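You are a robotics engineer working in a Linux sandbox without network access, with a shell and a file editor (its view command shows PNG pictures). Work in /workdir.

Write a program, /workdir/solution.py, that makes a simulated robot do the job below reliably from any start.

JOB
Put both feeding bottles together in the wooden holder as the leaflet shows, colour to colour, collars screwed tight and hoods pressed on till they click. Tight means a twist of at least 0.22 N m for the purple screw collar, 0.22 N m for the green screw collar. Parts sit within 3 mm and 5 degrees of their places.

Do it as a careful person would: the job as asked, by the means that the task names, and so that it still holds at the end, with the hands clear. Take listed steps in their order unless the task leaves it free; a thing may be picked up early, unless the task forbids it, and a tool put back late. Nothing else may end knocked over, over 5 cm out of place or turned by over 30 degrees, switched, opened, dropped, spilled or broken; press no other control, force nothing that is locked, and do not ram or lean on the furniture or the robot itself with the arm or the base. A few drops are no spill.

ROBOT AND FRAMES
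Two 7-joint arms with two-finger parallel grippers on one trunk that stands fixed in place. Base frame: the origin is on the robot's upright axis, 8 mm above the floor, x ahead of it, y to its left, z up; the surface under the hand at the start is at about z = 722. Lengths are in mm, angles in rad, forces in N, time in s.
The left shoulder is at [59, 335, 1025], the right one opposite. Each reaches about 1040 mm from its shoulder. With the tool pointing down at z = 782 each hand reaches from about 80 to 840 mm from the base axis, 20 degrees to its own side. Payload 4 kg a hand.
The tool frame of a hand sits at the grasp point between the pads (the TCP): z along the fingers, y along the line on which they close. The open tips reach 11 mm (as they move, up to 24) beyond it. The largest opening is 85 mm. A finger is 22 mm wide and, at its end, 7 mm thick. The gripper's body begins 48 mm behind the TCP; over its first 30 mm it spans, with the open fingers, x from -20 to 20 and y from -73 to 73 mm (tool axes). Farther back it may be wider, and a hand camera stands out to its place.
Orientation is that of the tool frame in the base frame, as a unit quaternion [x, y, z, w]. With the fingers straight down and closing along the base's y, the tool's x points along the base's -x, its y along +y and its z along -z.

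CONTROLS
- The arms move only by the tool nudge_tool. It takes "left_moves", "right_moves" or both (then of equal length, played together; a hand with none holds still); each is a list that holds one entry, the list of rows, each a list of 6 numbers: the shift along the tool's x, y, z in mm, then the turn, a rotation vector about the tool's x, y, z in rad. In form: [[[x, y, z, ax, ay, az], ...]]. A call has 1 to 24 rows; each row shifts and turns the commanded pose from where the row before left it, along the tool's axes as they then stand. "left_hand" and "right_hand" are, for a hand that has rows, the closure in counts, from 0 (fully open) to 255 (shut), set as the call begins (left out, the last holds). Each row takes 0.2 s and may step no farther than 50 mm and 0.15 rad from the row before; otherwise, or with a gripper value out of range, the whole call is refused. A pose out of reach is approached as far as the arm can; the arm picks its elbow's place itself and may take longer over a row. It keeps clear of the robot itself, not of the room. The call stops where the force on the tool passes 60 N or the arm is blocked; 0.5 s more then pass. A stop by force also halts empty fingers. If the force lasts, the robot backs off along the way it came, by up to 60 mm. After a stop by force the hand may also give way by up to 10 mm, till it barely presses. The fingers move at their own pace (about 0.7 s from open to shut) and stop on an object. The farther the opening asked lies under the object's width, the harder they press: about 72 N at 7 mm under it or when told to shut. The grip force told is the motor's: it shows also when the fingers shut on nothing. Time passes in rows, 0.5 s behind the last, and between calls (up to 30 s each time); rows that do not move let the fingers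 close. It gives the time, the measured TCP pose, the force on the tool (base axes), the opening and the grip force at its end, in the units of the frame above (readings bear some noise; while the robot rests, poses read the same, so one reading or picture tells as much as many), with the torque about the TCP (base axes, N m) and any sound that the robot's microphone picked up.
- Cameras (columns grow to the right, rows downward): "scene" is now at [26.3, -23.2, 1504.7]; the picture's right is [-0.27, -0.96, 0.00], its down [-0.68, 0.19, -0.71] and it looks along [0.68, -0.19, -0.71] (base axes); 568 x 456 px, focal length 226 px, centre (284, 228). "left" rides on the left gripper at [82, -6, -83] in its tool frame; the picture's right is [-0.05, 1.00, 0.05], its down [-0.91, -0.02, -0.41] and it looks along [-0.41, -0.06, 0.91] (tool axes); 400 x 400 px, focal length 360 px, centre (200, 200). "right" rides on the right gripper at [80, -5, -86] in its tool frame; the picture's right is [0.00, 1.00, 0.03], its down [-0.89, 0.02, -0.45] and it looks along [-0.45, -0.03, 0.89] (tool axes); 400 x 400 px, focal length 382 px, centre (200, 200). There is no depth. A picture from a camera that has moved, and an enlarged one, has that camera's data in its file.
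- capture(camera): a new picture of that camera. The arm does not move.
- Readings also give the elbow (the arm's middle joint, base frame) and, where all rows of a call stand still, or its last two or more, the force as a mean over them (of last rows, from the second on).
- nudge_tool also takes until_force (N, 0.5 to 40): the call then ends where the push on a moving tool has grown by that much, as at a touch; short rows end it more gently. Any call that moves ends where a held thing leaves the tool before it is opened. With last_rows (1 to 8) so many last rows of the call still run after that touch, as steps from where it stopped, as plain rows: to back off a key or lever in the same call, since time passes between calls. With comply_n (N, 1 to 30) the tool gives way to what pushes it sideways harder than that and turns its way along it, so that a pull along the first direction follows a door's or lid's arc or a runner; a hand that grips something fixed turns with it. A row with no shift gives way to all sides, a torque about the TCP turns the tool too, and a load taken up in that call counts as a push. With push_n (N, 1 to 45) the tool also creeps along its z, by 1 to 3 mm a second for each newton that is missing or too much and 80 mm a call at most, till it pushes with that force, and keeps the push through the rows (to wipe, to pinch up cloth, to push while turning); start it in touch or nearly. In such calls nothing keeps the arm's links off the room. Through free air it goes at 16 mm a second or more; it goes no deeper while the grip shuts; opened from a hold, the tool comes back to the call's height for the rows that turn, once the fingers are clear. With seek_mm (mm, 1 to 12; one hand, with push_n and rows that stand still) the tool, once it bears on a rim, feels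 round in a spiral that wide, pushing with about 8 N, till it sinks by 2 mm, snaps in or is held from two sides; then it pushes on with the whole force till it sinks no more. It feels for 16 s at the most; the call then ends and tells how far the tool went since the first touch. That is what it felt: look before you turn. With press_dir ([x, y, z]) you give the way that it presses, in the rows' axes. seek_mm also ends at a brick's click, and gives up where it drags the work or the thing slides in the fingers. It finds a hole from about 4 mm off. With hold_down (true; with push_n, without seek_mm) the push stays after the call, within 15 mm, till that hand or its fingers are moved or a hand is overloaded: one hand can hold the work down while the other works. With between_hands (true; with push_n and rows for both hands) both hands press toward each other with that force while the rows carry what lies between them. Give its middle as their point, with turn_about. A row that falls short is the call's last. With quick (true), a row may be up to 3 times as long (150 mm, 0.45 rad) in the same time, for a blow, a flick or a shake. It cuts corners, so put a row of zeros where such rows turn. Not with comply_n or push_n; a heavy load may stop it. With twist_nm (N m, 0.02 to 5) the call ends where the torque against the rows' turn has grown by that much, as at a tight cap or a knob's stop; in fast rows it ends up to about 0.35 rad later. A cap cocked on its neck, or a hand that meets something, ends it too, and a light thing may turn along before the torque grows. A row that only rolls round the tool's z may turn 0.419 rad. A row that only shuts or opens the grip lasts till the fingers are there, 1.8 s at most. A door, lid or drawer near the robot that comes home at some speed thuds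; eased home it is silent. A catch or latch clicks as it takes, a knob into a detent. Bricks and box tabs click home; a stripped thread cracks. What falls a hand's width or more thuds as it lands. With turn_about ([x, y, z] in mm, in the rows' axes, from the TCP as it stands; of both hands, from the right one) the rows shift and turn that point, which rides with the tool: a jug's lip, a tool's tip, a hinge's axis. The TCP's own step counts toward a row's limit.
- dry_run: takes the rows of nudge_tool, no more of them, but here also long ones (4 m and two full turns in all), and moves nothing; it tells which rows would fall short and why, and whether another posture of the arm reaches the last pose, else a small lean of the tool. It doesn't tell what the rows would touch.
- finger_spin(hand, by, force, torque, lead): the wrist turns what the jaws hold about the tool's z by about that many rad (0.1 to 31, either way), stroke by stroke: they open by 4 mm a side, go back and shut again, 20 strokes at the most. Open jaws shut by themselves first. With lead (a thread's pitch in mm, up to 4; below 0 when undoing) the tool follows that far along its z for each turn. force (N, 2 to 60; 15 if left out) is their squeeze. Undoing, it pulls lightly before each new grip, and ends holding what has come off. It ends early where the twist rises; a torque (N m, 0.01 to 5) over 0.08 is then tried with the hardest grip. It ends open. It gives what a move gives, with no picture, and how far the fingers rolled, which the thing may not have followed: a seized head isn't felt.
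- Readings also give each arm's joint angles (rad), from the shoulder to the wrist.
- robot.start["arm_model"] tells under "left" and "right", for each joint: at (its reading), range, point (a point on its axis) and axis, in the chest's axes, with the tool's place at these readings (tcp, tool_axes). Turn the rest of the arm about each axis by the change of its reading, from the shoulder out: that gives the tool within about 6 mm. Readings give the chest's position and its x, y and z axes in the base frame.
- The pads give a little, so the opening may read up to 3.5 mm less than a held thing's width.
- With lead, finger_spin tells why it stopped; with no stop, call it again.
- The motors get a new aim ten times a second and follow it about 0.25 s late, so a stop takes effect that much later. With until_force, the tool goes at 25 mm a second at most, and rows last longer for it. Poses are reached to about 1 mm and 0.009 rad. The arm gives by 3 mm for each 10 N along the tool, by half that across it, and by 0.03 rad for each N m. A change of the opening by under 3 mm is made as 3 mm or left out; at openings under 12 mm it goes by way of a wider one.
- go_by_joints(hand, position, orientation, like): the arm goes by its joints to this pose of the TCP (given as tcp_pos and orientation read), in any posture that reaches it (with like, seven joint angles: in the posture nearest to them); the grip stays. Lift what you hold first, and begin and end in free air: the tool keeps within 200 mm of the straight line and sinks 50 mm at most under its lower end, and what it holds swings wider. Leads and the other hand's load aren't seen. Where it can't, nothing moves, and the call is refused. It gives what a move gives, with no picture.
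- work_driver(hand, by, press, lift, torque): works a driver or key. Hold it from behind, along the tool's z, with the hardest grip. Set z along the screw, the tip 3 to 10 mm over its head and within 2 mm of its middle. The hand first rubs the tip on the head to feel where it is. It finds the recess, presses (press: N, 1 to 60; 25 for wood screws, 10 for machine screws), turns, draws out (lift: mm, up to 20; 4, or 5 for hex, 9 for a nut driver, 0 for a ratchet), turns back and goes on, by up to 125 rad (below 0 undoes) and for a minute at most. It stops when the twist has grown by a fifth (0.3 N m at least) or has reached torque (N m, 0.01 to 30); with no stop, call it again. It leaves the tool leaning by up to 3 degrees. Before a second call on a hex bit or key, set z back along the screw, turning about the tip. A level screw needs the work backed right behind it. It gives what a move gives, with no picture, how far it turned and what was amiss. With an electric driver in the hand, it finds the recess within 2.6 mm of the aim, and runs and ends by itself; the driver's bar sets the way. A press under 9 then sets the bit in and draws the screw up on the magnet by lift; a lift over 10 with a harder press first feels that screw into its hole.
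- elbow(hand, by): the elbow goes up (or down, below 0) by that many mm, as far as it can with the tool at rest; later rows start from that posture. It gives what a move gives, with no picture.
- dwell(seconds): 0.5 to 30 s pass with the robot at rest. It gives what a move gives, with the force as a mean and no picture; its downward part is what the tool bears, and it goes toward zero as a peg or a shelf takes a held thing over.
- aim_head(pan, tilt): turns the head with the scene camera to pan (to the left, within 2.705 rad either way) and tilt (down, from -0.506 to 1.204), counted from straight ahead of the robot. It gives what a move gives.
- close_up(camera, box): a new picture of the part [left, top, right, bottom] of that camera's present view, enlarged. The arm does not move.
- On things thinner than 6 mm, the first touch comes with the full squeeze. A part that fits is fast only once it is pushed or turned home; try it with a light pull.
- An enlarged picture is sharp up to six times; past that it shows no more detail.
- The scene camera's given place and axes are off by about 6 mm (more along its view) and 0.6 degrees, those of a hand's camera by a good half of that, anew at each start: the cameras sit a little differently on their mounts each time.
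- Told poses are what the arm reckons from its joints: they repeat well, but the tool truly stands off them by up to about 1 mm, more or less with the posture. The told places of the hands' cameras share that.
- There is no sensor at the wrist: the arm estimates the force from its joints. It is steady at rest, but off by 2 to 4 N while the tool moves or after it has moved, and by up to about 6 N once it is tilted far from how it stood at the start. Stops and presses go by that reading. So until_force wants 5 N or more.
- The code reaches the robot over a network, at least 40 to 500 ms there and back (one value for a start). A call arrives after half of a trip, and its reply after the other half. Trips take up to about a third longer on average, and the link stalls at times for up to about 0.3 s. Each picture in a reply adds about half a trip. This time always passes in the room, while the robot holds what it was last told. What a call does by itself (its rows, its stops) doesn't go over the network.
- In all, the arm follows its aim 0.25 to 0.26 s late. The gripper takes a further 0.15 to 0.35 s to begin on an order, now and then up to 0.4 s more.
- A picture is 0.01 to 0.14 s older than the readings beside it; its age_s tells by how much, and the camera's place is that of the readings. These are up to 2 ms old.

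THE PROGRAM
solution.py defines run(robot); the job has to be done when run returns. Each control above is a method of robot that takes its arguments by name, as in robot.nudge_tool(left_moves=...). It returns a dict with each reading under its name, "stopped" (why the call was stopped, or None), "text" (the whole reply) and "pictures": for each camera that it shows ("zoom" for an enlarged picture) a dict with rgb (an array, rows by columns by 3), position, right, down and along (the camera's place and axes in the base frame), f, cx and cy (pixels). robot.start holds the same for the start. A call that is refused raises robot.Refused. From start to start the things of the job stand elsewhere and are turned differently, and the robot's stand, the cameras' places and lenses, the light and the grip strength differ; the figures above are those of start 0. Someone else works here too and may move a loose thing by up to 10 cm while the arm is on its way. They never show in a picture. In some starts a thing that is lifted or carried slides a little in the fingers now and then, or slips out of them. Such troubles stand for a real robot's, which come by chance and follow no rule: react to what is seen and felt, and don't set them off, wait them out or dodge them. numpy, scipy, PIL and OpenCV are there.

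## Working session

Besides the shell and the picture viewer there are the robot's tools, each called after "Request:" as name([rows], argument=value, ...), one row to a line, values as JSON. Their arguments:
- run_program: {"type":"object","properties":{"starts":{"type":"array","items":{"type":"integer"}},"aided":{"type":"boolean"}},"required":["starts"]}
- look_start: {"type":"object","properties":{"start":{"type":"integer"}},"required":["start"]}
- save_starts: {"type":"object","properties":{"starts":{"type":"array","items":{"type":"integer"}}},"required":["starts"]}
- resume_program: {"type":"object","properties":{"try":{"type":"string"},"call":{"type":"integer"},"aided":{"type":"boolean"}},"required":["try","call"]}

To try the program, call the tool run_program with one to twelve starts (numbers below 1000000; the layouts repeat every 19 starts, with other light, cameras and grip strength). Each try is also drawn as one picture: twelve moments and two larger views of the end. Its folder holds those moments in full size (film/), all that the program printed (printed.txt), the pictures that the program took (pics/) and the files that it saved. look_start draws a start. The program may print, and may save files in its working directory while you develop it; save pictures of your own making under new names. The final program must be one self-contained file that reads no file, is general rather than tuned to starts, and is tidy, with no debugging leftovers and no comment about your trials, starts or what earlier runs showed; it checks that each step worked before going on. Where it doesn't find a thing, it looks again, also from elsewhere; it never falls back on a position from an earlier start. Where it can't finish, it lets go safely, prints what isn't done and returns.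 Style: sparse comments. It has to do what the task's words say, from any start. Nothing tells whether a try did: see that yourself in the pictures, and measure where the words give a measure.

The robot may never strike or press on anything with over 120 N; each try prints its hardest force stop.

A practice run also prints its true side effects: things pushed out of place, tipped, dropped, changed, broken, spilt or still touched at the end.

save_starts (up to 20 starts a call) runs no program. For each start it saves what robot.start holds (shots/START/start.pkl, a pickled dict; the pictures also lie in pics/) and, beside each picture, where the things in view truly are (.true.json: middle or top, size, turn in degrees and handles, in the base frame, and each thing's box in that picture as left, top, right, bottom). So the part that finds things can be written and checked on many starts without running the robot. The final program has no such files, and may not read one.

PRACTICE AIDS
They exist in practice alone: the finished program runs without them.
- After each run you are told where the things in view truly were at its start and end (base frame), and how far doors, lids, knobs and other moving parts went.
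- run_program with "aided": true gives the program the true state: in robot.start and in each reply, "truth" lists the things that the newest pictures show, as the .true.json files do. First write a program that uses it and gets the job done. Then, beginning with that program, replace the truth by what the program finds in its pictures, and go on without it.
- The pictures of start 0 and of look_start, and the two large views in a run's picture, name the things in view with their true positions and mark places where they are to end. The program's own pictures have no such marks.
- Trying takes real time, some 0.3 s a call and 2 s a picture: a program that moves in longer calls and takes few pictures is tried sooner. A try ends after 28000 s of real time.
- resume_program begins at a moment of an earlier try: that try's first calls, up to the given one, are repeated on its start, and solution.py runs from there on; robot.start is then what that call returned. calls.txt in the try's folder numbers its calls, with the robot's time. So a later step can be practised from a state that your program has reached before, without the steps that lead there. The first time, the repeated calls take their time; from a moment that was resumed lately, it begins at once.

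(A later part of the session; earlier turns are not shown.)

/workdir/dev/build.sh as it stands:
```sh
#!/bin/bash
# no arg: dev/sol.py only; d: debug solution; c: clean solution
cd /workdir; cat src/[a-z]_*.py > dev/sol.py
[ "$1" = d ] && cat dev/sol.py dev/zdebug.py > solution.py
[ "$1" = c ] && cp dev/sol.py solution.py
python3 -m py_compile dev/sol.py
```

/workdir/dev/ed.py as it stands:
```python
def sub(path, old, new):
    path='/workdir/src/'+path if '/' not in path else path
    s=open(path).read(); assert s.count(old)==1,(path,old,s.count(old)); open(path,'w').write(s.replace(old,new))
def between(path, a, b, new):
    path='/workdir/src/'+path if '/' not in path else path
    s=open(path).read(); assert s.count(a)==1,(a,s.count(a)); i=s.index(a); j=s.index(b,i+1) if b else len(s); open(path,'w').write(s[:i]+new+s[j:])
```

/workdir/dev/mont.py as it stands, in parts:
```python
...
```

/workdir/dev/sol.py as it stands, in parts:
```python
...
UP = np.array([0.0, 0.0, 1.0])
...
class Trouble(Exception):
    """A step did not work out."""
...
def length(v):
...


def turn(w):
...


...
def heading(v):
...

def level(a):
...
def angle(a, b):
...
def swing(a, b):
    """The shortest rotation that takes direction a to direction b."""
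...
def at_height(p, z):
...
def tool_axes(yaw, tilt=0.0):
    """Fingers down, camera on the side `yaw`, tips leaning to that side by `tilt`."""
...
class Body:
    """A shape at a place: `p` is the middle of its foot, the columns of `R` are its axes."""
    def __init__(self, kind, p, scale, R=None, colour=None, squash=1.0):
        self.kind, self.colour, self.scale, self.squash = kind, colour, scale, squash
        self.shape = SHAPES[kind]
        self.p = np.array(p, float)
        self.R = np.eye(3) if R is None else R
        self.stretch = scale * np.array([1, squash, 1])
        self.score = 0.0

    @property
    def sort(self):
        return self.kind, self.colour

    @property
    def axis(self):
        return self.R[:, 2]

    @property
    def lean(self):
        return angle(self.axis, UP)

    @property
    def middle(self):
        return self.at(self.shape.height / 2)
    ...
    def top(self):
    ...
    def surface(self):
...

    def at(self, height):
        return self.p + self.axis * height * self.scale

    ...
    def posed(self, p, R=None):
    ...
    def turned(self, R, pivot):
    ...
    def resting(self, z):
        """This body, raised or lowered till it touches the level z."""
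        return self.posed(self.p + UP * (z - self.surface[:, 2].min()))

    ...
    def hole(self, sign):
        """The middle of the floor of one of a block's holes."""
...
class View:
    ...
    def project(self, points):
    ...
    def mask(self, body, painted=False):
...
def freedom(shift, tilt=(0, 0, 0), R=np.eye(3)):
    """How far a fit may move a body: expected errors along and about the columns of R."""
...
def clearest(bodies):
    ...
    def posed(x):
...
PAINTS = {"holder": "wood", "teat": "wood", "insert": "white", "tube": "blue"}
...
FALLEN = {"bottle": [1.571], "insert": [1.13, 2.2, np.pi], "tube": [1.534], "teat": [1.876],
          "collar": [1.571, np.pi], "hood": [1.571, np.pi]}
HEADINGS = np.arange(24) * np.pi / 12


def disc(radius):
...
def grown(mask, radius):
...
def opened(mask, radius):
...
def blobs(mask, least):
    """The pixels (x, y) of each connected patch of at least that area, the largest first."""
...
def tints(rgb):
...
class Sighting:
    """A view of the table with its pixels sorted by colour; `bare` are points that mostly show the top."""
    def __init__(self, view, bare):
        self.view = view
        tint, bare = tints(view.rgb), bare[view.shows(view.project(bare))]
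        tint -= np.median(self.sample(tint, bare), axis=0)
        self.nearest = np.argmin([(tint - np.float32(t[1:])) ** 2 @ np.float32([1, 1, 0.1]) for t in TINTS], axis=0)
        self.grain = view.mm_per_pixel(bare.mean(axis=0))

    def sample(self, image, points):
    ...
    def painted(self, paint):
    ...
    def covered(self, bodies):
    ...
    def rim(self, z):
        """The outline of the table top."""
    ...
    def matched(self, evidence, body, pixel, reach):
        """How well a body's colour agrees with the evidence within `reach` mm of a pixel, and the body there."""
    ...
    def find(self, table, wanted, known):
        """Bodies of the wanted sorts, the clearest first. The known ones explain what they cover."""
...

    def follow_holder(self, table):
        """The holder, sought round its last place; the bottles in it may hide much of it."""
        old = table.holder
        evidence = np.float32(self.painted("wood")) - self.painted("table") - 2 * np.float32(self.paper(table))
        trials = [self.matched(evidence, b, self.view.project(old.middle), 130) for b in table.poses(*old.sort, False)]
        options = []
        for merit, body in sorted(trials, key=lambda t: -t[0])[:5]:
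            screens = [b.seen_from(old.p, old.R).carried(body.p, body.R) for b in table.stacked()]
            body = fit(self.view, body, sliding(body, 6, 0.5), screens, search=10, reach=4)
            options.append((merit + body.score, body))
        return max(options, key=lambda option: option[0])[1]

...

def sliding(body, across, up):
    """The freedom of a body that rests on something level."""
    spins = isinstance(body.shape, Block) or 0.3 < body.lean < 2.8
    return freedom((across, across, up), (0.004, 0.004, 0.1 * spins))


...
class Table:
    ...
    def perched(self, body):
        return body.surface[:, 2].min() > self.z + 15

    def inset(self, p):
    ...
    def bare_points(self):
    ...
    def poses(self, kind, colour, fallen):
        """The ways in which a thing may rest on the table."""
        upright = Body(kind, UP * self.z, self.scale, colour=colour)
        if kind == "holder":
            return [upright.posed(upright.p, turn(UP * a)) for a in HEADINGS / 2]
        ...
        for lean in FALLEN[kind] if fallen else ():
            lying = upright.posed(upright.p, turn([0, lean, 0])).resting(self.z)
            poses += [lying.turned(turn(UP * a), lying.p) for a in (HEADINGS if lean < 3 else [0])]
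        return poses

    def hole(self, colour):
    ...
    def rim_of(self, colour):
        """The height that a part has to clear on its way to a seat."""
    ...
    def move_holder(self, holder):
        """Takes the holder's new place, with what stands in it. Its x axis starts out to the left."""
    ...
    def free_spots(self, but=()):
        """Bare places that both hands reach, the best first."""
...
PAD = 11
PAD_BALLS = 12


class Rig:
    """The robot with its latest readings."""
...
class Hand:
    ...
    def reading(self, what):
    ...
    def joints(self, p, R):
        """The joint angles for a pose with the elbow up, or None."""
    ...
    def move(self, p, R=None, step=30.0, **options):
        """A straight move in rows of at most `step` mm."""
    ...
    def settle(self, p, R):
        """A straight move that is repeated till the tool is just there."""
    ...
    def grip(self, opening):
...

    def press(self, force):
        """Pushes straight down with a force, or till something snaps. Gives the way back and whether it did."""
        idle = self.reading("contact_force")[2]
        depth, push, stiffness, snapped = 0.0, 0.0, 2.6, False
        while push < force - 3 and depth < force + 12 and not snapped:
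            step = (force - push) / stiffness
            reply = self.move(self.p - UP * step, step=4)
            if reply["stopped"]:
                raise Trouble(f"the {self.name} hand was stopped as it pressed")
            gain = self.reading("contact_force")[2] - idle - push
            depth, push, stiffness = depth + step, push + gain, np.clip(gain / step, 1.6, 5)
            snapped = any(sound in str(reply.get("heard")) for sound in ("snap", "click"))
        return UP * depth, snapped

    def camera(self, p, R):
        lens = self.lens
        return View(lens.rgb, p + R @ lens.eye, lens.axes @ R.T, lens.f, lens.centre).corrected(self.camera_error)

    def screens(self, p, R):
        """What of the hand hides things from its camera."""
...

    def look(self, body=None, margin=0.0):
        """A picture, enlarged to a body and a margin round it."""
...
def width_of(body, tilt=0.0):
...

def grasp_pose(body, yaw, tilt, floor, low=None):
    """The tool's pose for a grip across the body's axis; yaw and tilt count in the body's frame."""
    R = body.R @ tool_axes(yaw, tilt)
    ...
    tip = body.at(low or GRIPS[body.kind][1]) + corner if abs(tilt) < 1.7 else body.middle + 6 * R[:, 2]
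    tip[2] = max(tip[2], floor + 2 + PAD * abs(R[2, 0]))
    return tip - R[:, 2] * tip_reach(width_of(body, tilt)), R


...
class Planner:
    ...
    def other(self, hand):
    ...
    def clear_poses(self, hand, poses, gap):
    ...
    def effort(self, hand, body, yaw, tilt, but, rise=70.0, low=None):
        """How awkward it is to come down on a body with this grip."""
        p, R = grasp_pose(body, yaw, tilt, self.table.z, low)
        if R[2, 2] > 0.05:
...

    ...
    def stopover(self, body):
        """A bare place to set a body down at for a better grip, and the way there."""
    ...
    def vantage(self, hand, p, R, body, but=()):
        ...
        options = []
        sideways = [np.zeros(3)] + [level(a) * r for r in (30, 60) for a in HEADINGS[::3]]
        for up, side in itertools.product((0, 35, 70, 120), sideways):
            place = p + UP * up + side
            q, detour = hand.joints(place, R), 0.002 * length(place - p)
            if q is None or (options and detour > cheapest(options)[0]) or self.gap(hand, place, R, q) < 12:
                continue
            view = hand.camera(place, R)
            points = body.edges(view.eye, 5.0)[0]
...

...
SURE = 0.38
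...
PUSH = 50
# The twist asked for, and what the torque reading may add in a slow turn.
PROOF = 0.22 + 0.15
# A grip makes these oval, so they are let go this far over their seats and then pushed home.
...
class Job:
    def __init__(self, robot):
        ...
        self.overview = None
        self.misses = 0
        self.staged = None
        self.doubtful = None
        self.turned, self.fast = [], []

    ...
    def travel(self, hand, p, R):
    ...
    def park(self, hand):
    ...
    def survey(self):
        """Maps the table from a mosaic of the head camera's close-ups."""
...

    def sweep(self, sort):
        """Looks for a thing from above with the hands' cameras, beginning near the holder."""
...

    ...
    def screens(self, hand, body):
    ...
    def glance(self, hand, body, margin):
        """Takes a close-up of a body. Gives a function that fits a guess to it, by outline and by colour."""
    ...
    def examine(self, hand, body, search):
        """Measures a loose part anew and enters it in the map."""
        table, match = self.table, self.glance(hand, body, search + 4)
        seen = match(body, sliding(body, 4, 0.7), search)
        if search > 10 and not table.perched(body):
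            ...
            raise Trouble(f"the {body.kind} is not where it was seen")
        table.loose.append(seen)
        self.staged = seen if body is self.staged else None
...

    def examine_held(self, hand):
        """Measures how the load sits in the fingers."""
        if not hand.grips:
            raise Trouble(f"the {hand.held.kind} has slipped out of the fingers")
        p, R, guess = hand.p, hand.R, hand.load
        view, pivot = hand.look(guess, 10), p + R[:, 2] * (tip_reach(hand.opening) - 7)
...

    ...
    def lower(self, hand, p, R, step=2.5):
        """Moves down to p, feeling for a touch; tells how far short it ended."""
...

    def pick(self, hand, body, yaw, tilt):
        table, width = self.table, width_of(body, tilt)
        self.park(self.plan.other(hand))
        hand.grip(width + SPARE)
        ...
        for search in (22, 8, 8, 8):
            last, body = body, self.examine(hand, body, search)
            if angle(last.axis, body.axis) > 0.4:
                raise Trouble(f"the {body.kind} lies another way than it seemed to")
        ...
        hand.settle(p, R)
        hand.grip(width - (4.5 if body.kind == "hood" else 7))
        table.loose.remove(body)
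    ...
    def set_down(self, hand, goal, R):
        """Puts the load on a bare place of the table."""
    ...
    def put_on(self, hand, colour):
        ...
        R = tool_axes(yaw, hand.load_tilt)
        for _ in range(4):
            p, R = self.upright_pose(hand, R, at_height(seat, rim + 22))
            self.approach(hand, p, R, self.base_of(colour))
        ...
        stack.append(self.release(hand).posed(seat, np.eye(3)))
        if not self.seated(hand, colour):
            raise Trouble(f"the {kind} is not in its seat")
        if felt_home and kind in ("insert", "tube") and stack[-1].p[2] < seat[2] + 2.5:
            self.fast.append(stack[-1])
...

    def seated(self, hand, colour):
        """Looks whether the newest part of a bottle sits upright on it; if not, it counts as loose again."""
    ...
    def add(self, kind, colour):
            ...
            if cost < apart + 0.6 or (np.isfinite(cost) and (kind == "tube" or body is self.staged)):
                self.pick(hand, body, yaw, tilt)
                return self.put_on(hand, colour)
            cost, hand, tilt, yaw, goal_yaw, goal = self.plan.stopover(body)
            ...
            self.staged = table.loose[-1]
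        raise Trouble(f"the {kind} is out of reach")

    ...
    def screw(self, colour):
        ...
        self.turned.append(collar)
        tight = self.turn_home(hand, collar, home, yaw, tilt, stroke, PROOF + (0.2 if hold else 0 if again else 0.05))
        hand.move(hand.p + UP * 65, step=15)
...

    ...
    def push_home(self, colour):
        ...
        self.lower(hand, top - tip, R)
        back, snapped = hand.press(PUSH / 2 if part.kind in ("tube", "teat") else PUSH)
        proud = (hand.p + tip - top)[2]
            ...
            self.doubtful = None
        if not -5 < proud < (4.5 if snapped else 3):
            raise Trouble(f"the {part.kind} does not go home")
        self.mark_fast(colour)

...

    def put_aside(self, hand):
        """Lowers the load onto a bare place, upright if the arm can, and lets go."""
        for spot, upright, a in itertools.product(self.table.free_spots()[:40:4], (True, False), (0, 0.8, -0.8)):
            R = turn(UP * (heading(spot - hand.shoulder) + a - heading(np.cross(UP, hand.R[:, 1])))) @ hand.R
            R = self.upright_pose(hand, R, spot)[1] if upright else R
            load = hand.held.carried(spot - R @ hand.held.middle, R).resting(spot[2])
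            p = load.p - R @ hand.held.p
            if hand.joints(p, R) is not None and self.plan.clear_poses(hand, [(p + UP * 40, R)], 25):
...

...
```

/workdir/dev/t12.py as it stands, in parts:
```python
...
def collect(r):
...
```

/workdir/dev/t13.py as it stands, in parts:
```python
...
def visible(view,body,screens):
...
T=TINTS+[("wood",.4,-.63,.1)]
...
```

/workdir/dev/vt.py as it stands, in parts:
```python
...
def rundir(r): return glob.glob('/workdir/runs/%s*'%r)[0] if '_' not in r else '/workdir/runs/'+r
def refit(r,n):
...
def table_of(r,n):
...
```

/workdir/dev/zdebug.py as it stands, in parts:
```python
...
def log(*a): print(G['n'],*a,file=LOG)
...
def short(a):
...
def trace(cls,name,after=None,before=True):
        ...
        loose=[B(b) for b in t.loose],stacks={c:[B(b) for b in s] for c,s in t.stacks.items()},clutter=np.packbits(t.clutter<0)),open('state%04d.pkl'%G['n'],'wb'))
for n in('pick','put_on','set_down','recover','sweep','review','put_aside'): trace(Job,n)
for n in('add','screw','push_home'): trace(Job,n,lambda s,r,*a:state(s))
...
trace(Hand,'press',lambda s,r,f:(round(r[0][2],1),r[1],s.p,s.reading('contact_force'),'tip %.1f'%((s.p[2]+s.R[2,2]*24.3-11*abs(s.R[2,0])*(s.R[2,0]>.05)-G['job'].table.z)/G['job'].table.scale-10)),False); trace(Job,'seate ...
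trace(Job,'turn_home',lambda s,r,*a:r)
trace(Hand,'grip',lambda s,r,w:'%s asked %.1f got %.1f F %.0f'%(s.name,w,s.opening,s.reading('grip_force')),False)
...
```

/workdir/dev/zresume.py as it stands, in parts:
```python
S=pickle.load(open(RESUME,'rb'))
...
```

```bash
cd /workdir
W=150 dev/lg 028_start2 130 300 | grep -v "carry\|read_over\|lower ->\| add \|recover" | head -64
```

```text
130 t=242 put_on right purple
132 fit bottle 0.47 p [694.87 -261.1 741.78] moved [0.69 -0.87 -1.43] lean 0.001 ERR (([-0.09, -0.09, -1.27]), 0)
133 fit insert 0.86 p [634.19 -260.81 879.11] moved [0.01 0.15 -0.15] lean 0.004 ERR (([-0.78, 0.2 , -0.55]), 0)
141 fit insert 0.70 p [695.54 -261.22 848.89] moved [0.67 -0.12 -0.75] lean 0.004 ERR (([-0.43, -0.24, -0.78]), 0)
141 seated -> True
141 t=253 pick right tube/[710.2 304.5 739.5]^0.00 0.79 1.40
146 fit tube 0.60 p [706.94 298.69 739.1 ] moved [-3.29 -5.86 -0.37] lean 0.002 ERR (([-0.15, -1.25, -0.23]), 0)
150 fit tube 0.76 p [706.9 299.51 738.52] moved [-0.04 0.82 -0.58] lean 0.003 ERR (([-0.21, -0.44, -0.8 ]), 0)
154 grip -> right asked 7.0 got 13.7 F 44
155 t=277 put_on right green
158 fit insert 0.00 p [707.1 -354.67 849.63] moved [0. 0. 0.] lean 0.000 ERR (([0.1 , -0.67, -0.03]), 0)
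158 TROUBLE in put_on the insert is not where it was
165 t=294 put_on right green
168 fit insert 0.00 p [707.1 -354.67 849.63] moved [0. 0. 0.] lean 0.000 ERR (([0.1 , -0.67, -0.03]), 0)
168 TROUBLE in put_on the insert is not where it was
169 t=306 put_aside right
181 t=329 review green
183 fit insert 0.72 p [706.84 -354.45 848.9 ] moved [-0.26 0.22 -0.73] lean 0.003 ERR (([-0.14, -0.47, -0.76]), 0)
183 seated -> True
183 t=334 pick right tube/[493.2 -1. 739.5]^0.00 0.52 0.15
186 fit tube 0.51 p [497.31 -1.37 739.53] moved [4.12 -0.35 0.06] lean 0.000 ERR (([-1.67, -0.38, 5.21]), 2)
191 fit tube 0.50 p [499.98 -1.17 739.31] moved [2.68 0.07 -0.2 ] lean 0.004 ERR (([0.87, -0.02, 4.99]), 2)
196 TROUBLE in pick the fingers missed the tube
206 t=361 pick right tube/[447.1 79.1 737.8]^1.53 0.00 1.20
209 fit tube 0.31 p [507.54 6.88 737.68] moved [60.41 -72.17 -0.1 ] lean 1.534 ERR (([2.76, 3.03, -0.61]), 88)
209 TROUBLE in pick the tube is not where it was seen
216 t=378 pick right tube/[446.8 79.1 737.8]^1.53 0.00 1.20
219 fit tube 0.36 p [451.57 74.19 737.65] moved [4.75 -4.87 -0.12] lean 1.534 ERR (([5.46, -1.93, -0.65]), 88)
219 TROUBLE in pick the tube is not where it was seen
229 t=394 sweep (tube None)
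251 fit tube 0.43 p [505.27 5.29 737.78] moved [9.38 7.5 0. ] lean 1.534 ERR (([1.45, 2.31, -0.5 ]), 88)
251 t=428 pick right tube/[498.1 -1.3 737.8]^1.53 6.28 1.20
254 fit tube 0.26 p [511.74 9.51 737.74] moved [13.66 10.8 -0.04] lean 1.534 ERR (([5.4 , 4.13, -0.54]), 88)
254 TROUBLE in pick the tube is not where it was seen
261 t=443 pick right tube/[499.3 1.4 737.8]^1.53 0.00 1.20
264 fit tube 0.82 p [500.9 0.65 737.82] moved [1.64 -0.76 0.04] lean 1.534 ERR (([0.36, 0.29, -0.45]), 88)
269 fit tube 0.85 p [501.12 0.45 737.88] moved [0.22 -0.2 0.05] lean 1.535 ERR (([0.57, 0.09, -0.44]), 88)
272 grip -> right asked 7.0 got 13.2 F 47
273 t=465 put_on right green
277 fit insert 0.69 p [706.92 -355.02 849.49] moved [0.09 -0.57 -0.14] lean 0.000 ERR (([-0.08, -1.02, -0.18]), 0)
278 fit tube 0.83 p [706.46 -355.66 889.63] moved [0.04 -1.2 0.26] lean 0.011 ERR (([0.6 , -0.19, -0.7 ]), 0)
287 fit tube 0.65 p [706.3 -354.71 781.54] moved [-0.63 0.31 -2.75] lean 0.010 ERR (([0.72, -0.58, -2.79]), 0)
287 seated -> True
287 t=493 pick left tube/[711.9 351.4 739.5]^0.00 0.00 1.40
291 fit tube 0.62 p [708.27 345.54 739.29] moved [-3.68 -5.9 -0.18] lean 0.001 ERR (([0.26, -0.49, -0.03]), 0)
297 fit tube 0.74 p [708.93 345.45 738.81] moved [0.66 -0.09 -0.48] lean 0.000 ERR (([0.93, -0.54, -0.51]), 0)
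300 grip -> left asked 7.0 got 13.7 F 37
```

```bash
cd /workdir; R=runs/028_start2; python3 dev/mont.py 5 300 $R/f0158_*.png $R/f0186_*.png $R/f0209_*.png $R/f0219_*.png $R/f0254_*.png; W=135 dev/lg 028_start2 490 999 "TROUBLE|>.*(nudge|go_by)|pick|press ->.*True|fit (collar|hood).*\), [1-9][0-9]+\)|turn_home ->|set_down"
```

```text
494 > nudge_tool right stopped in row 5 (right hand): the held thing left the tool; the comma [627.0, 12.6, 812.8] [2.3, -0.4, 0.7]
494 TROUBLE in pick the collar did not come up with the hand
501 t=836 pick right collar/purple[626.2 13.9 733.9]^0.00 0.52 0
515 > go_by_joints right stopped (right hand): the held thing left the tool; the commanded pose thud [689.6, -218.5, 940.0] [1.1, -1.5,
515 TROUBLE in put_on the right hand was stopped on its way: stopped (right hand): the held thing left the tool; the commanded pose is 
527 t=870 pick right collar/purple[678.4 -182.3 733.9]^0.00 4.45 0.30
604 > nudge_tool right stopped in row 18 (right hand): the torque grew by the amount asked; t [713.2, -258.4, 870.7] [-0.9, -0.4, 1.4]
612 > nudge_tool right stopped in row 3 (right hand): the torque grew by the amount asked; th [707.9, -261.3, 871.6] [-0.7, -0.5, 2.9]
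613 turn_home -> True
616 t=1030 pick right hood/green[677.6 206.9 733.9]^0.00 0.79 0.45
632 > go_by_joints right stopped (right hand): the held thing left the tool; the commanded pose thud [734.0, -11.5, 984.9] [0.5, -5.5, 
632 TROUBLE in put_on the right hand was stopped on its way: stopped (right hand): the held thing left the tool; the commanded pose is 
641 t=1068 pick right hood/purple[566.6 262.6 733.9]^0.00 0.79 0.30
669 t=1109 pick right hood/green[744.7 8.4 733.9]^0.00 0.52 0.30
703 > nudge_tool right snap [700.1, -257.1, 930.1] [-1.5, -0.9, 19.9]
703 press -> ((19.2), True, ([700.1, -257.1, 930.1]), ([-1.5, -0.9, 19.9]), 'tip 174.2')
714 > nudge_tool right snap [699.7, -349.9, 929.9] [-2.1, -0.5, 20.8]
714 press -> ((19.2), True, ([699.7, -349.9, 929.9]), ([-2.1, -0.5, 20.8]), 'tip 174.0')
```

View /workdir/m.png

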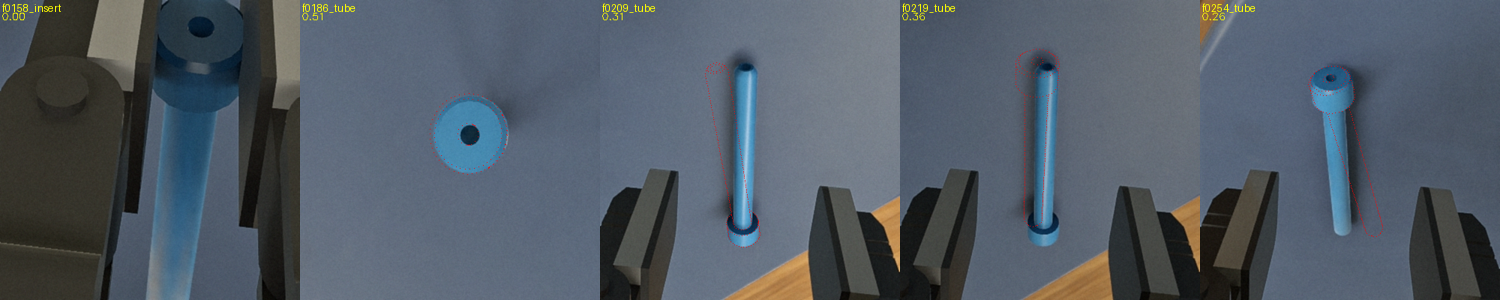

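```bash
cd /workdir/dev; python3 - <<'E' 2>&1 | grep -v Warn
from t13 import *
for r in ('021_start0','025_start1','026_start3','026_start4','026_start5'):
    R={}
    for n,h,ph,e,v,g,b,sc in collect(r):
        if b.kind in('holder','teat') and length(e)<4 and ph!='calibrate' and h=='right':
            p,w=visible(v,b,sc); x,y=(v.project(p)+.5).astype(int).T
            if len(p): R.setdefault(b.kind,[]).append(tints(v.rgb)[y,x])
    print(r,{k:np.percentile(np.vstack(x),[15,50,85],axis=0).T.round(2).tolist() for k,x in R.items()})
E
for k in bottle insert tube teat collar hood; do echo $k $(cat ../runs/02[5-8]*/log.txt | awk -v k=$k '/ pick /{p=1} / put_on /{p=0} /TROUBLE/{p=0} p&&$2=="fit"&&$3==k{print $4}' | sort -n | awk '{a[NR]=$1} END{print NR,a[int(NR*.1)+1],a[int(NR*.25)+1],a[int(NR*.5)+1]}'); done
```

```text
021_start0 {'holder': [[0.22, 0.23, 0.25], [-0.6, -0.51, -0.51], [4.45, 4.57, 4.61]], 'teat': [[0.08, 0.14, 0.18], [-0.66, -0.56, -0.3], [4.25, 4.62, 5.0]]}
025_start1 {'holder': [[0.15, 0.29, 0.31], [-0.44, -0.43, -0.24], [4.56, 4.66, 4.75]], 'teat': [[0.14, 0.19, 0.23], [-0.6, -0.51, -0.36], [4.6, 4.98, 5.24]]}
026_start3 {'holder': [[0.18, 0.19, 0.19], [-0.43, -0.42, -0.39], [4.53, 4.55, 4.56]], 'teat': [[0.08, 0.12, 0.16], [-0.52, -0.45, -0.27], [4.56, 4.83, 5.11]]}
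026_start4 {'holder': [[0.37, 0.37, 0.37], [-0.49, -0.49, -0.49], [4.14, 4.14, 4.14]], 'teat': [[0.19, 0.26, 0.3], [-0.56, -0.5, -0.35], [4.49, 4.89, 5.2]]}
026_start5 {'holder': [[0.25, 0.25, 0.25], [-0.38, -0.38, -0.38], [4.55, 4.55, 4.55]], 'teat': [[0.06, 0.16, 0.21], [-0.56, -0.47, -0.23], [4.29, 4.62, 4.99]]}
bottle 59 0.33 0.45 0.65
insert 48 0.22 0.70 0.79
tube 43 0.51 0.77 0.86
teat 56 0.21 0.57 0.73
collar 20 0.62 0.64 0.67
hood 7 0.12 0.50 0.65
```

```bash
cd /workdir/dev; python3 - <<'E'
from ed import *
import re
J='h_job.py'
# press
between('f_arm.py','    def press(self','    def camera(self','''    def press(self, force):
        """Pushes straight down with a force, or till something snaps. Gives the way back and whether it did."""
        height, idle = self.p[2], self.reading("contact_force")[2]
        depth, push, stiffness, snapped = 0.0, 0.0, 2.6, False
        while push < force - 3 and not snapped:
            step = min((force - push) / stiffness, MOST_GIVE - max(idle, 0) - depth + height - self.p[2])
            if step < 1:
                break
            reply = self.move(self.p - UP * step, step=4)
            snapped = any(sound in str(reply.get("heard")) for sound in ("snap", "click"))
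            if reply["stopped"]:
                return np.zeros(3), snapped
            gain = self.reading("contact_force")[2] - idle - push
            depth, push, stiffness = depth + step, push + gain, np.clip(gain / step, 1.4, 5)
            if height - self.p[2] > 18:
                break
        return UP * depth, snapped

''')
sub('f_arm.py','PAD_BALLS = 12\n','PAD_BALLS = 12\n# An arm that is held farther than this off its aim counts as blocked.\nMOST_GIVE = 38\n')
sub(J,'PROOF + (0.2 if hold else 0 if again else 0.05)','PROOF + (0.2 if hold else 0 if again else 0.03)')
sub(J,'PROOF = 0.22 + 0.15','PROOF = 0.22 + 0.14')
sub(J,'hand.press(PUSH / 2 if part.kind in ("tube", "teat") else PUSH)','hand.press(18 if part.kind in ("tube", "teat") else PUSH)')
sub(J,'''        if not -5 < proud < (4.5 if snapped else 3):
''','''        if proud > (4.5 if snapped else 2) or (part.kind == "teat" and part.top[2] > top[2] + 3):
''')
sub(J,'''        if not self.seated(hand, colour):
            raise Trouble(f"the {part.kind} has left its seat")
''','''        if not self.seated(hand, colour) or (proud < -5.5 and part.kind != "teat" and not snapped):
            raise Trouble(f"the {part.kind} has left its seat")
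''')
# grasp floor
s=open('/workdir/src/g_plan.py').read()
s=s.replace('def grasp_pose(body, yaw, tilt, floor, low=None)','def grasp_pose(body, yaw, tilt, low=None)').replace('max(tip[2], floor + 2','max(tip[2], body.bottom + 2').replace('tilt, self.table.z','tilt')
open('/workdir/src/g_plan.py','w').write(s)
s=open('/workdir/src/h_job.py').read()
s=re.sub(r'(grasp_pose\([^)]*tilt), (self\.)?table\.z',r'\1',s)
open('/workdir/src/h_job.py','w').write(s)
sub('b_shapes.py','''    def at(self, height):
''','''    @property
    def bottom(self):
        r, z = self.shape.profile.T * self.scale
        return self.p[2] + (z * self.axis[2] - r * length(self.axis[:2])).min()

    def at(self, height):
''')
sub('b_shapes.py','(z - self.surface[:, 2].min())','(z - self.bottom)')
# table
sub('e_table.py','''        return body.surface[:, 2].min() > self.z + 15
''','''        """Whether a part leans or lies on something other than the table."""
        return body.bottom > self.z + 9 or min(abs(body.lean - lean) for lean in [0, *FALLEN[body.kind]]) > 0.06
''')
sub('e_table.py','''            lying = upright.posed(upright.p, turn([0, lean, 0])).resting(self.z)
            poses += [lying.turned(turn(UP * a), lying.p) for a in (HEADINGS if lean < 3 else [0])]
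        return poses
''','''            poses += leaning(upright, lean, self.z)
        return poses
''')
sub('d_find.py','''def sliding(body, across, up):
''','''def leaning(body, lean, floor):
    """A body at one lean to all sides, resting on a level."""
    body = body.posed(body.p, turn([0, lean, 0])).resting(floor)
    return [body.turned(turn(UP * a), body.p) for a in np.linspace(0, 2 * np.pi, int(body.span * np.sin(lean)) + 2)[1:]]


def wobbled(match, bodies):
    """The best fit that is reached by tipping some fitted bodies to and fro."""
    for by, keep in ((0.3, 4), (0.15, 3), (0.07, 2)):
        bodies = sorted(bodies, key=lambda body: body.score)[-keep:]
        tipped = [b.turned(turn(b.R @ level(a) * by), b.middle) for b in bodies for a in HEADINGS[::6]]
        bodies += [match(body, ASKEW, search, 3) for body in tipped + bodies for search in (0, 8)]
    return clearest(bodies)


def sliding(body, across, up):
''')
sub('d_find.py','HEADINGS = np.arange(24) * np.pi / 12\n','HEADINGS = np.arange(24) * np.pi / 12\nASKEW = freedom((5, 5, 5), (0.1, 0.1, 0.1))\n')
sub('d_find.py','''        tint -= np.median(self.sample(tint, bare), axis=0)
''','''        self.tint = tint = tint - np.median(self.sample(tint, bare), axis=0)
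''')
sub('d_find.py','''    def follow_holder(self, table):
''','''    def hints(self, table, kind, colour):
        """Rough poses of a part that may lie anyhow, also on other things: a list for each patch of its colour."""
        paint, part = PAINTS.get(kind, colour), Body(kind, UP * table.z, table.scale, colour=colour)
        others = table.bodies(but=[table.holder])
        alike = [b for b in others if PAINTS.get(b.kind, b.colour) == paint or (b.kind == "bottle" and not colour)]
        wood = self.painted("wood") & grown(self.view.mask(table.holder), 4 / self.grain)
        # The holder is a little redder than a teat.
        wood &= wood.any() and self.tint[..., 0] > np.median(self.tint[wood, 0]) - 0.045
        strange = opened(self.painted(paint) & ~wood & ~grown(self.covered(alike), 2 / self.grain), 1)
        evidence = np.where(strange, 1, np.where(self.covered(others), 0, -0.6)).astype(np.float32)
        evidence[[0, -1]] = evidence[:, [0, -1]] = 0
        poses = [body for lean in HEADINGS[:13] for floor in (0, 36, 125)
                 for body in leaning(part, lean, table.z + floor * table.scale)]
        for blob in [b for b in blobs(strange, 90 / self.grain ** 2) if len(b) < 6000 / self.grain ** 2][:4]:
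            trials = sorted((self.matched(evidence, b, blob.mean(axis=0), 30) for b in poses), key=lambda t: -t[0])
            if trials[0][0] > 0.3 and table.inset(trials[0][1].middle) > 0:
                yield [body for _, body in trials[:40]]

    def follow_holder(self, table):
''')
# vantage
between('g_plan.py','        sideways = [np.zeros(3)]','            if q is None or (options','''        sideways = [np.zeros(3)] + [level(a) * r for r in (30, 60) for a in HEADINGS[::3]]
        sights = [hand.lens.eye + far * np.array([x, y, 1]) @ hand.lens.axes
                  for x in (-0.25, 0, 0.25) for y in (-0.2, 0.1) for far in (200, 270, 340)]
        places = [p + UP * up + side for up in (0, 35, 70, 120) for side in sideways]
        for place in places + [body.middle - R @ sight for sight in sights]:
            q, detour = hand.joints(place, R), 0.002 * length(place - p)
''')
# job
between(J,'    def sweep(self','    def screens(self','''    def sweep(self, likely):
        """Takes a hand's camera over some likely places, then over the whole table; gives (hand, sighting)."""
        table = self.table
        grid = [np.array([x, y, table.z]) for x in (470, 660, 850) for y in range(-560, 561, 280)]
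        looks = [(at_height(spot, table.z), 350, *way) for way in ((0, 0.4), (1.5, 0), (-1.5, 0)) for spot in likely]
        looks += [(spot, 420, 0, 0.4) for spot in sorted(grid, key=lambda spot: length(spot - likely[0]))]
        for spot, distance, yaw, tilt in looks:
            hand = min(self.hands, key=lambda h: length(h.shoulder - spot))
            out = heading(spot - hand.shoulder)
            tools = [turn(level(out - np.pi / 2) * lean) @ tool_axes(out + yaw, tilt) for lean in (0, 0.2, 0.4, 0.6, -0.3)]
            poses = [(spot - R @ (hand.lens.eye + distance * hand.lens.axes[2]), R) for R in tools]
            self.park(self.plan.other(hand))
            for pose in self.plan.clear_poses(hand, poses, 20)[:1]:
                self.travel(hand, *pose)
                yield hand, Sighting(hand.look(), table.bare_points())

    def find_holder(self):
        table = self.table
        for _, sighting in self.sweep([np.array([*table.rim.mean(axis=0), table.z])]):
            for holder in sighting.find(table, [("holder", None)], table.bodies()):
                return table.move_holder(holder)
        raise Trouble("the holder is nowhere to be seen")

    def hunt(self, sort):
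        """Looks from nearby for a part that the head camera does not show well."""
        for hand, sighting in self.sweep([*self.lost.get(sort, []), self.table.holder.p]):
            for guesses in sighting.hints(self.table, *sort):
                match = self.glance(hand, guesses[0], 25)
                body = wobbled(match, [match(guess, ASKEW, 8, 4) for guess in guesses])
                if body.score > 1.15 * SURE:
                    return body
        raise Trouble(f"the {sort[0]} is nowhere to be seen")

    def locate(self, sort):
        table = self.table
        if self.misses >= 2:
            self.misses, table.loose = 0, [b for b in table.loose if b.sort != sort]
        elif all(b.sort != sort for b in table.loose):
            self.survey()
        if all(b.sort != sort for b in table.loose):
            table.loose.append(self.hunt(sort))
        return [b for b in table.loose if b.sort == sort]

''')
sub(J,'''        self.misses = 0
        self.staged''','''        self.misses, self.lost = 0, {}
        self.staged''')
between(J,'        seen = match(body, sliding(body, 4, 0.7), search)','        table.loose.append(seen)','''        seen = match(body, ASKEW if table.perched(body) else sliding(body, 4, 0.7), search)
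        if search > 10:
            plain = body.lean < 0.1 and seen.score > 0.55
            guesses = [pose.posed(pose.p + at_height(body.middle - pose.middle, 0))
                       for pose in table.poses(*body.sort, fallen=True) if abs(pose.axis[2]) > 0.99 or not plain]
            rivals = [seen, clearest(match(guess, sliding(guess, 4, 0.7), search, 3) for guess in guesses)]
            rivals += [] if plain else [wobbled(match, rivals)]
            seen = max(rivals, key=lambda b: b.score + 0.02 * (b is rivals[0]) - 0.08 * table.perched(b))
        table.loose.remove(body)
        if seen.score < SURE:
            self.misses, self.lost[body.sort] = self.misses + 1, [body.middle]
            raise Trouble(f"the {body.kind} is not where it was seen")
''')
sub(J,'''    def pick(self, hand, body, yaw, tilt):
''','''    def pick(self, hand, body, yaw, tilt):
        """Lifts a part, unless it turns out to lie in a way that needs another grip; tells whether it did."""
''')
between(J,'            if angle(last.axis, body.axis) > 0.4:','        hand.grip(width - (4.5','''            if angle(planned.axis, body.axis) > 0.3 or abs(planned.middle[2] - body.middle[2]) > 15:
                return False
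            body.R = swing(planned.axis, body.axis) @ planned.R
            p, R = grasp_pose(body, yaw, tilt)
            slack = 7 if table.perched(body) else 3
            if length(hand.p - p) < slack:
                break
            if search > 10 and length((hand.p - p)[:2]) > 25:
                self.travel(hand, p + rise, R)
            hand.settle(at_height(p, hand.p[2]), R)
            if self.lower(hand, p, R, 5) > slack:
                raise Trouble(f"the fingers met something beside the {body.kind}")
        hand.settle(p, R)
''')
sub(J,'''            last, body = body, self.examine(hand, body, search)
''','''            body = self.examine(hand, body, search)
''')
sub(J,'table, width = self.table, width_of(body, tilt)','table, width, planned = self.table, width_of(body, tilt), body')
sub(J,'''        self.misses = 0

    def upright_pose''','''        self.misses = 0
        return True

    def upright_pose''')
between(J,'                self.pick(hand, body, yaw, tilt)\n                return','        raise Trouble(f"the {kind} is out of reach")','''                if self.pick(hand, body, yaw, tilt):
                    return self.put_on(hand, colour)
                continue
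            cost, hand, tilt, yaw, goal_yaw, goal = self.plan.stopover(body)
            if not np.isfinite(cost):
                break
            if self.pick(hand, body, yaw, tilt):
                self.set_down(hand, goal, goal.R @ tool_axes(goal_yaw, tilt))
                self.staged = table.loose[-1]
        self.misses, self.lost[body.sort] = self.misses + 1, [body.middle]
''')
sub(J,'''        for _ in range(4):
            self.doubtful = colour''','''        for _ in range(6):
            self.doubtful = colour''')
sub(J,'''            if not hand.grips:
                hand.held = None
''','''            if hand.held and not hand.grips:
                self.lost[hand.held.sort], hand.held = [hand.p], None
''')
between(J,'    def put_aside(self','            load = hand.held.carried','''    def put_aside(self, hand):
        """Lowers the load onto a bare place and lets go; upright if the arm can, but a tube aslant."""
        leans = (1.5, -1.5, 1, -1, 0.5, -0.5) if hand.held.kind == "tube" else (0, None)
        for lean, spot, a in itertools.product(leans, self.table.free_spots()[:40:4], (0, 0.8, -0.8)):
            R = turn(UP * (heading(spot - hand.shoulder) + a - heading(np.cross(UP, hand.R[:, 1])))) @ hand.R
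            R = R if lean is None else self.upright_pose(hand, R, spot, turn(R[:, 1] * lean) @ UP)[1]
''')
D='/workdir/dev/zdebug.py'
sub(D,"'sweep',","")
sub(D,"trace(Job,'turn_home'","trace(Job,'hunt',lambda s,r,*a:short(r)+':%.2f'%r.score); trace(Job,'turn_home'")
E
cat > zdrop.py <<'E'

# drop things on purpose
_put_on=Job.put_on; _ex=Job.examine_fixed; DR={'n':Counter(),'arm':False}
def put_on(self,hand,colour):
    if 'rng' not in DR: DR['rng']=np.random.default_rng(int(abs(self.head_error[0])*1e3)+SEED)
    key=hand.held.kind,colour; DR['arm']=DR['n'][key]<DROPS.get(key[0],0); DR['n'][key]+=DR['arm']
    return _put_on(self,hand,colour)
def ex(self,hand,colour):
    if DR['arm'] and hand.held:
        DR['arm']=False; rng=DR['rng']; t=self.table
        for _ in range(200):
            R=hand.R@turn([0,rng.normal()*.2,0]); r=rng.uniform(15,130 if hand.held.kind=='bottle' else 75)
            p=at_height(t.hole(colour)+level(rng.uniform(0,6.3))*r,t.rim_of(colour)+rng.uniform(20,60))-R@hand.held.p
            if self.plan.clear_poses(hand,[(p,R)],12): break
        self.travel(hand,p,R); log('INJECT drop',short(hand.load)); hand.grip(hand.opening+25)
        raise Trouble('injected drop')
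    return _ex(self,hand,colour)
Job.put_on=put_on; Job.examine_fixed=ex
E
cat > drop.sh <<'E'
#!/bin/bash
# drop.sh SEED "dict(bottle=1,...)" : appends drop injection to solution.py
cd /workdir; echo "SEED=$1; DROPS=$2" >> solution.py; cat dev/zdrop.py >> solution.py
E
chmod +x drop.sh; ./build.sh; grep -n "grasp_pose(" sol.py | grep -i "table" ; python3 -m pyflakes sol.py 2>&1 | head
```

```text
python3.13: No module named pyflakes
```

```bash
cd /workdir/dev; cat > t14.py <<'E'
from vt import *
import types,time,sys,os
def job_of(r,n):
    "a Job with the last state before call n"
    ns=[int(f[-8:-4]) for f in glob.glob(rundir(r)+'/state*.pkl')]; t,S=table_of(r,max(k for k in ns if k<=n))
    j=Job.__new__(Job); j.table=t; j.misses=0; j.lost={}; j.staged=None; j.turned=[]; j.fast=[]
    return j,S
def fake(v,sc,tint): return types.SimpleNamespace(look=lambda *a:v,screens=lambda *a:[s for s in sc if isinstance(s,Fingers)],p=0,R=0,table_tint=tint)
if __name__=='__main__':
    ims=[]
    for n in (209,219,254):
        v,g,b,sc=refit('028_start2',n); j,S=job_of('028_start2',n); j.table.loose=[g]; t0=time.time()
        s=j.examine(fake(v,sc,S['tint'][1]),g,22); print(n,s.score,s.p,s.lean,time.time()-t0)
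E
python3 t14.py; time python3 t9.py | cut -c1-200 | tail -9
```

```text
209 0.842498082300006 [497.68   3.74 732.78] 1.5070640275906344 3.20457124710083
219 0.8431102787760005 [497.34   4.11 732.06] 1.5038108457887436 3.232738494873047
254 0.8354785098096068 [500.72   0.23 737.82] 1.5336574314693825 3.3183670043945312
19 1.9s missing [] mean [18.18  9.66] max [2.91 7.86] ho0.00 st0.79 te0.70 te0.70 ho0.62 co0.70 bo0.71 ho0.64 co0.70 bo0.72 in0.79 in0.77 tu0.64 tu0.66
20 1.9s missing [] mean [3.03 1.81] max [3.84 3.68] ho0.00 st0.92 te0.73 te0.83 ho0.67 co0.74 bo0.81 ho0.69 co0.76 bo0.75 in0.78 in0.80 tu0.69 tu0.70
21 2.0s missing [] mean [11.7   3.34] max [5.64 2.89] ho0.00 st0.80 te0.72 te0.67 bo0.75 co0.75 ho0.65 co0.79 bo0.74 in0.79 in0.77 tu0.67 tu0.66 ho0.69
22 1.6s missing [] mean [13.93 -2.14] max [8.53 5.54] ho0.00 st0.74 te0.80 te0.80 ho0.62 co0.73 bo0.69 ho0.66 co0.71 bo0.61 in0.81 in0.81 tu0.71 tu0.67
23 2.1s missing [] mean [-6.93  8.13] max [2.69 2.45] ho0.00 st0.93 te0.74 te0.74 ho0.65 co0.75 bo0.74 co0.76 bo0.75 in0.85 ho0.64 tu0.64 tu0.68 in0.79
24 2.4s missing [] mean [-5.44  2.96] max [1.95 6.28] ho0.00 st0.79 te0.70 te0.70 ho0.71 co0.77 bo0.73 ho0.65 co0.75 bo0.64 in0.80 in0.79 tu0.69 tu0.70
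25 2.0s missing [] mean [-0.56 -3.22] max [2.27 3.65] ho0.00 st0.82 te0.67 te0.72 ho0.72 co0.75 bo0.70 ho0.62 bo0.69 in0.78 in0.80 tu0.66 tu0.67 co0.74
26 1.8s missing [] mean [-0.68  5.26] max [4.19 5.69] ho0.00 st0.69 te0.69 te0.68 ho0.65 co0.74 bo0.67 ho0.56 co0.71 bo0.62 in0.79 in0.78 tu0.66 tu0.66
real	0m17.225s
user	0m17.397s
sys	0m0.616s
```

```bash
cd /workdir/dev; python3 - <<'E'
from ed import *
J='h_job.py'
sub(J,'''            seen = max(rivals, key=lambda b: b.score + 0.02 * (b is rivals[0]) - 0.08 * table.perched(b))
''','''            doubts = 0.08 * table.perched(body), 0.02, 0.1
            seen = rivals[np.argmax([rival.score - doubt for rival, doubt in zip(rivals, doubts)])]
''')
E
./build.sh; python3 t14.py; ./build.sh d; ./drop.sh 1 "dict(insert=1,tube=1,teat=1,collar=1,hood=1)"
```

```text
209 0.779475669914578 [499.49   0.89 737.23] 1.5345360051533468 3.113145112991333
219 0.7815542568172381 [499.6    0.76 737.23] 1.5346844242739186 3.0330471992492676
254 0.8354785098096068 [500.72   0.23 737.82] 1.5336574314693825 3.1198110580444336
```

Request:
run_program(starts=[5,6], aided=true)

```text
start 5: the program ran to its end; ended at 509 s after 300 calls; force stops 0; side effects: none; picture: runs/030_start5/film.png
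truly, at the start (base frame, mm): bottle holder middle [577.0, -165.0, 755.0], turned -96.0 degrees; purple feeding bottle middle [826.0, 186.0, 795.0], turned 74.0 degrees; vent insert middle [541.0, 45.0, 747.0], turned -25.0 degrees; vent tube middle [713.0, 236.0, 791.0], turned 14.0 degrees; latex teat middle [511.0, 92.0, 760.0], turned -84.0 degrees; green feeding bottle middle [436.0, -475.0, 795.0], turned -138.0 degrees; vent insert middle [451.0, -297.0, 747.0], turned 121.0 degrees; vent tube middle [725.0, 191.0, 791.0], turned 168.0 degrees; latex teat middle [608.0, -297.0, 760.0], turned 142.0 degrees; purple screw collar middle [578.0, 255.0, 747.0], turned -128.0 degrees; purple bottle hood middle [724.0, 75.0, 763.0], turned 81.0 degrees; green screw collar middle [448.0, -129.0, 747.0], turned 115.0 degrees; green bottle hood middle [533.0, -429.0, 763.0], turned -18.0 degrees; leaflet middle [829.0, -216.0, 867.0], turned -79.0 degrees; tube stand middle [719.0, 213.0, 755.0], turned -76.0 degrees
truly, at the end (base frame, mm): bottle holder middle [577.0, -165.0, 755.0], turned -96.0 degrees; purple feeding bottle middle [582.0, -118.0, 805.0], turned 38.0 degrees; vent insert middle [582.0, -118.0, 864.0], turned 76.0 degrees; vent tube middle [713.0, 236.0, 791.0], turned 14.0 degrees; latex teat middle [511.0, 92.0, 760.0], turned -84.0 degrees; green feeding bottle middle [572.0, -212.0, 805.0], turned -94.0 degrees; vent insert middle [517.0, -163.0, 747.0], turned 59.0 degrees; vent tube middle [725.0, 191.0, 791.0], turned 168.0 degrees; latex teat middle [608.0, -297.0, 760.0], turned 142.0 degrees; purple screw collar middle [578.0, 255.0, 747.0], turned -128.0 degrees; purple bottle hood middle [724.0, 75.0, 763.0], turned 81.0 degrees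; green screw collar middle [448.0, -129.0, 747.0], turned 115.0 degrees; green bottle hood middle [533.0, -429.0, 763.0], turned -18.0 degrees
While placing the insert of the purple bottle: injected drop
While placing the insert of the purple bottle: the fingers missed the insert
While placing the insert of the green bottle: injected drop
While placing the insert of the green bottle: the insert is out of reach
While placing the insert of the green bottle: the insert is out of reach
While placing the insert of the green bottle: the insert is out of reach
While placing the insert of the green bottle: the insert is out of reach
While placing the insert of the green bottle: the insert is out of reach
While placing the insert of the green bottle: the insert is out of reach
While placing the insert of the green bottle: the insert is out of reach
Not done: placing the insert of the green bottle, fastening the insert of the green bottle, placing the tube of the purple bottle, fastening the tube of the purple bottle, placing the tube of the green bottle, fastening the tube of the green bottle, placing the teat of the purple bottle, fastening the teat of the purple bottle, placing the teat of the green bottle, fastening the teat of the green bottle, placing the purple collar, fastening the purple collar, placing the green collar, fastening the green collar, placing the purple hood, fastening the purple hood, placing the green hood, fastening the green hood
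real 480 cpu 95

start 6: the program ran to its end; ended at 593 s after 301 calls; force stops 0; side effects: fb tube0 is still touched; picture: runs/030_start6/film.png
truly, at the start (base frame, mm): bottle holder middle [605.0, -58.0, 740.0], turned -171.0 degrees; purple feeding bottle middle [504.0, 461.0, 784.0], turned -8.0 degrees; vent insert middle [463.0, 113.0, 732.0], turned 160.0 degrees; vent tube middle [629.0, 451.0, 779.0], turned -43.0 degrees; latex teat middle [616.0, 135.0, 745.0], turned 94.0 degrees; green feeding bottle middle [569.0, -302.0, 784.0], turned 152.0 degrees; vent insert middle [653.0, -181.0, 732.0], turned -28.0 degrees; vent tube middle [628.0, 399.0, 779.0], turned 32.0 degrees; latex teat middle [718.0, -238.0, 745.0], turned 155.0 degrees; purple screw collar middle [491.0, 260.0, 731.0], turned -28.0 degrees; purple bottle hood middle [619.0, 268.0, 749.0], turned -35.0 degrees; green screw collar middle [636.0, -315.0, 731.0], turned -73.0 degrees; green bottle hood middle [686.0, 264.0, 749.0], turned 60.0 degrees; tube stand middle [628.0, 425.0, 740.0], turned -91.0 degrees
truly, at the end (base frame, mm): bottle holder middle [606.0, -58.0, 740.0], turned -171.0 degrees; purple feeding bottle middle [658.0, -51.0, 795.0], turned -53.0 degrees; vent insert middle [658.0, -51.0, 860.0], turned 107.0 degrees; vent tube middle [672.0, 42.0, 1082.0], turned 75.0 degrees; latex teat middle [616.0, 135.0, 745.0], turned 94.0 degrees; green feeding bottle middle [554.0, -67.0, 795.0], turned -180.0 degrees; vent insert middle [555.0, -66.0, 860.0], turned -137.0 degrees; vent tube middle [658.0, -51.0, 829.0], turned 2.0 degrees; latex teat middle [718.0, -238.0, 745.0], turned 155.0 degrees; purple screw collar middle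 [491.0, 260.0, 731.0], turned -28.0 degrees; purple bottle hood middle [619.0, 268.0, 749.0], turned -35.0 degrees; green screw collar middle [636.0, -315.0, 731.0], turned -73.0 degrees; green bottle hood middle [686.0, 264.0, 749.0], turned 60.0 degrees
While placing the insert of the purple bottle: injected drop
While placing the insert of the green bottle: injected drop
While placing the tube of the purple bottle: injected drop
While placing the tube of the green bottle: go_by_joints was refused: it found no way there; nothing moved
While placing the tube of the green bottle: go_by_joints was refused: it found no way there; nothing moved
While placing the tube of the green bottle: go_by_joints was refused: it found no way there; nothing moved
While placing the tube of the green bottle: go_by_joints was refused: it found no way there; nothing moved
While placing the tube of the green bottle: go_by_joints was refused: it found no way there; nothing moved
While placing the tube of the green bottle: go_by_joints was refused: it found no way there; nothing moved
While placing the tube of the green bottle: go_by_joints was refused: it found no way there; nothing moved
While placing the tube of the green bottle: go_by_joints was refused: it found no way there; nothing moved
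While drawing back: go_by_joints was refused: it found no way there; nothing moved
While drawing back: go_by_joints was refused: it found no way there; nothing moved
While drawing back: go_by_joints was refused: it found no way there; nothing moved
Not done: placing the tube of the green bottle, fastening the tube of the green bottle, placing the teat of the purple bottle, fastening the teat of the purple bottle, placing the teat of the green bottle, fastening the teat of the green bottle, placing the purple collar, fastening the purple collar, placing the green collar, fastening the green collar, placing the purple hood, fastening the purple hood, placing the green hood, fastening the green hood
real 516 cpu 40
```

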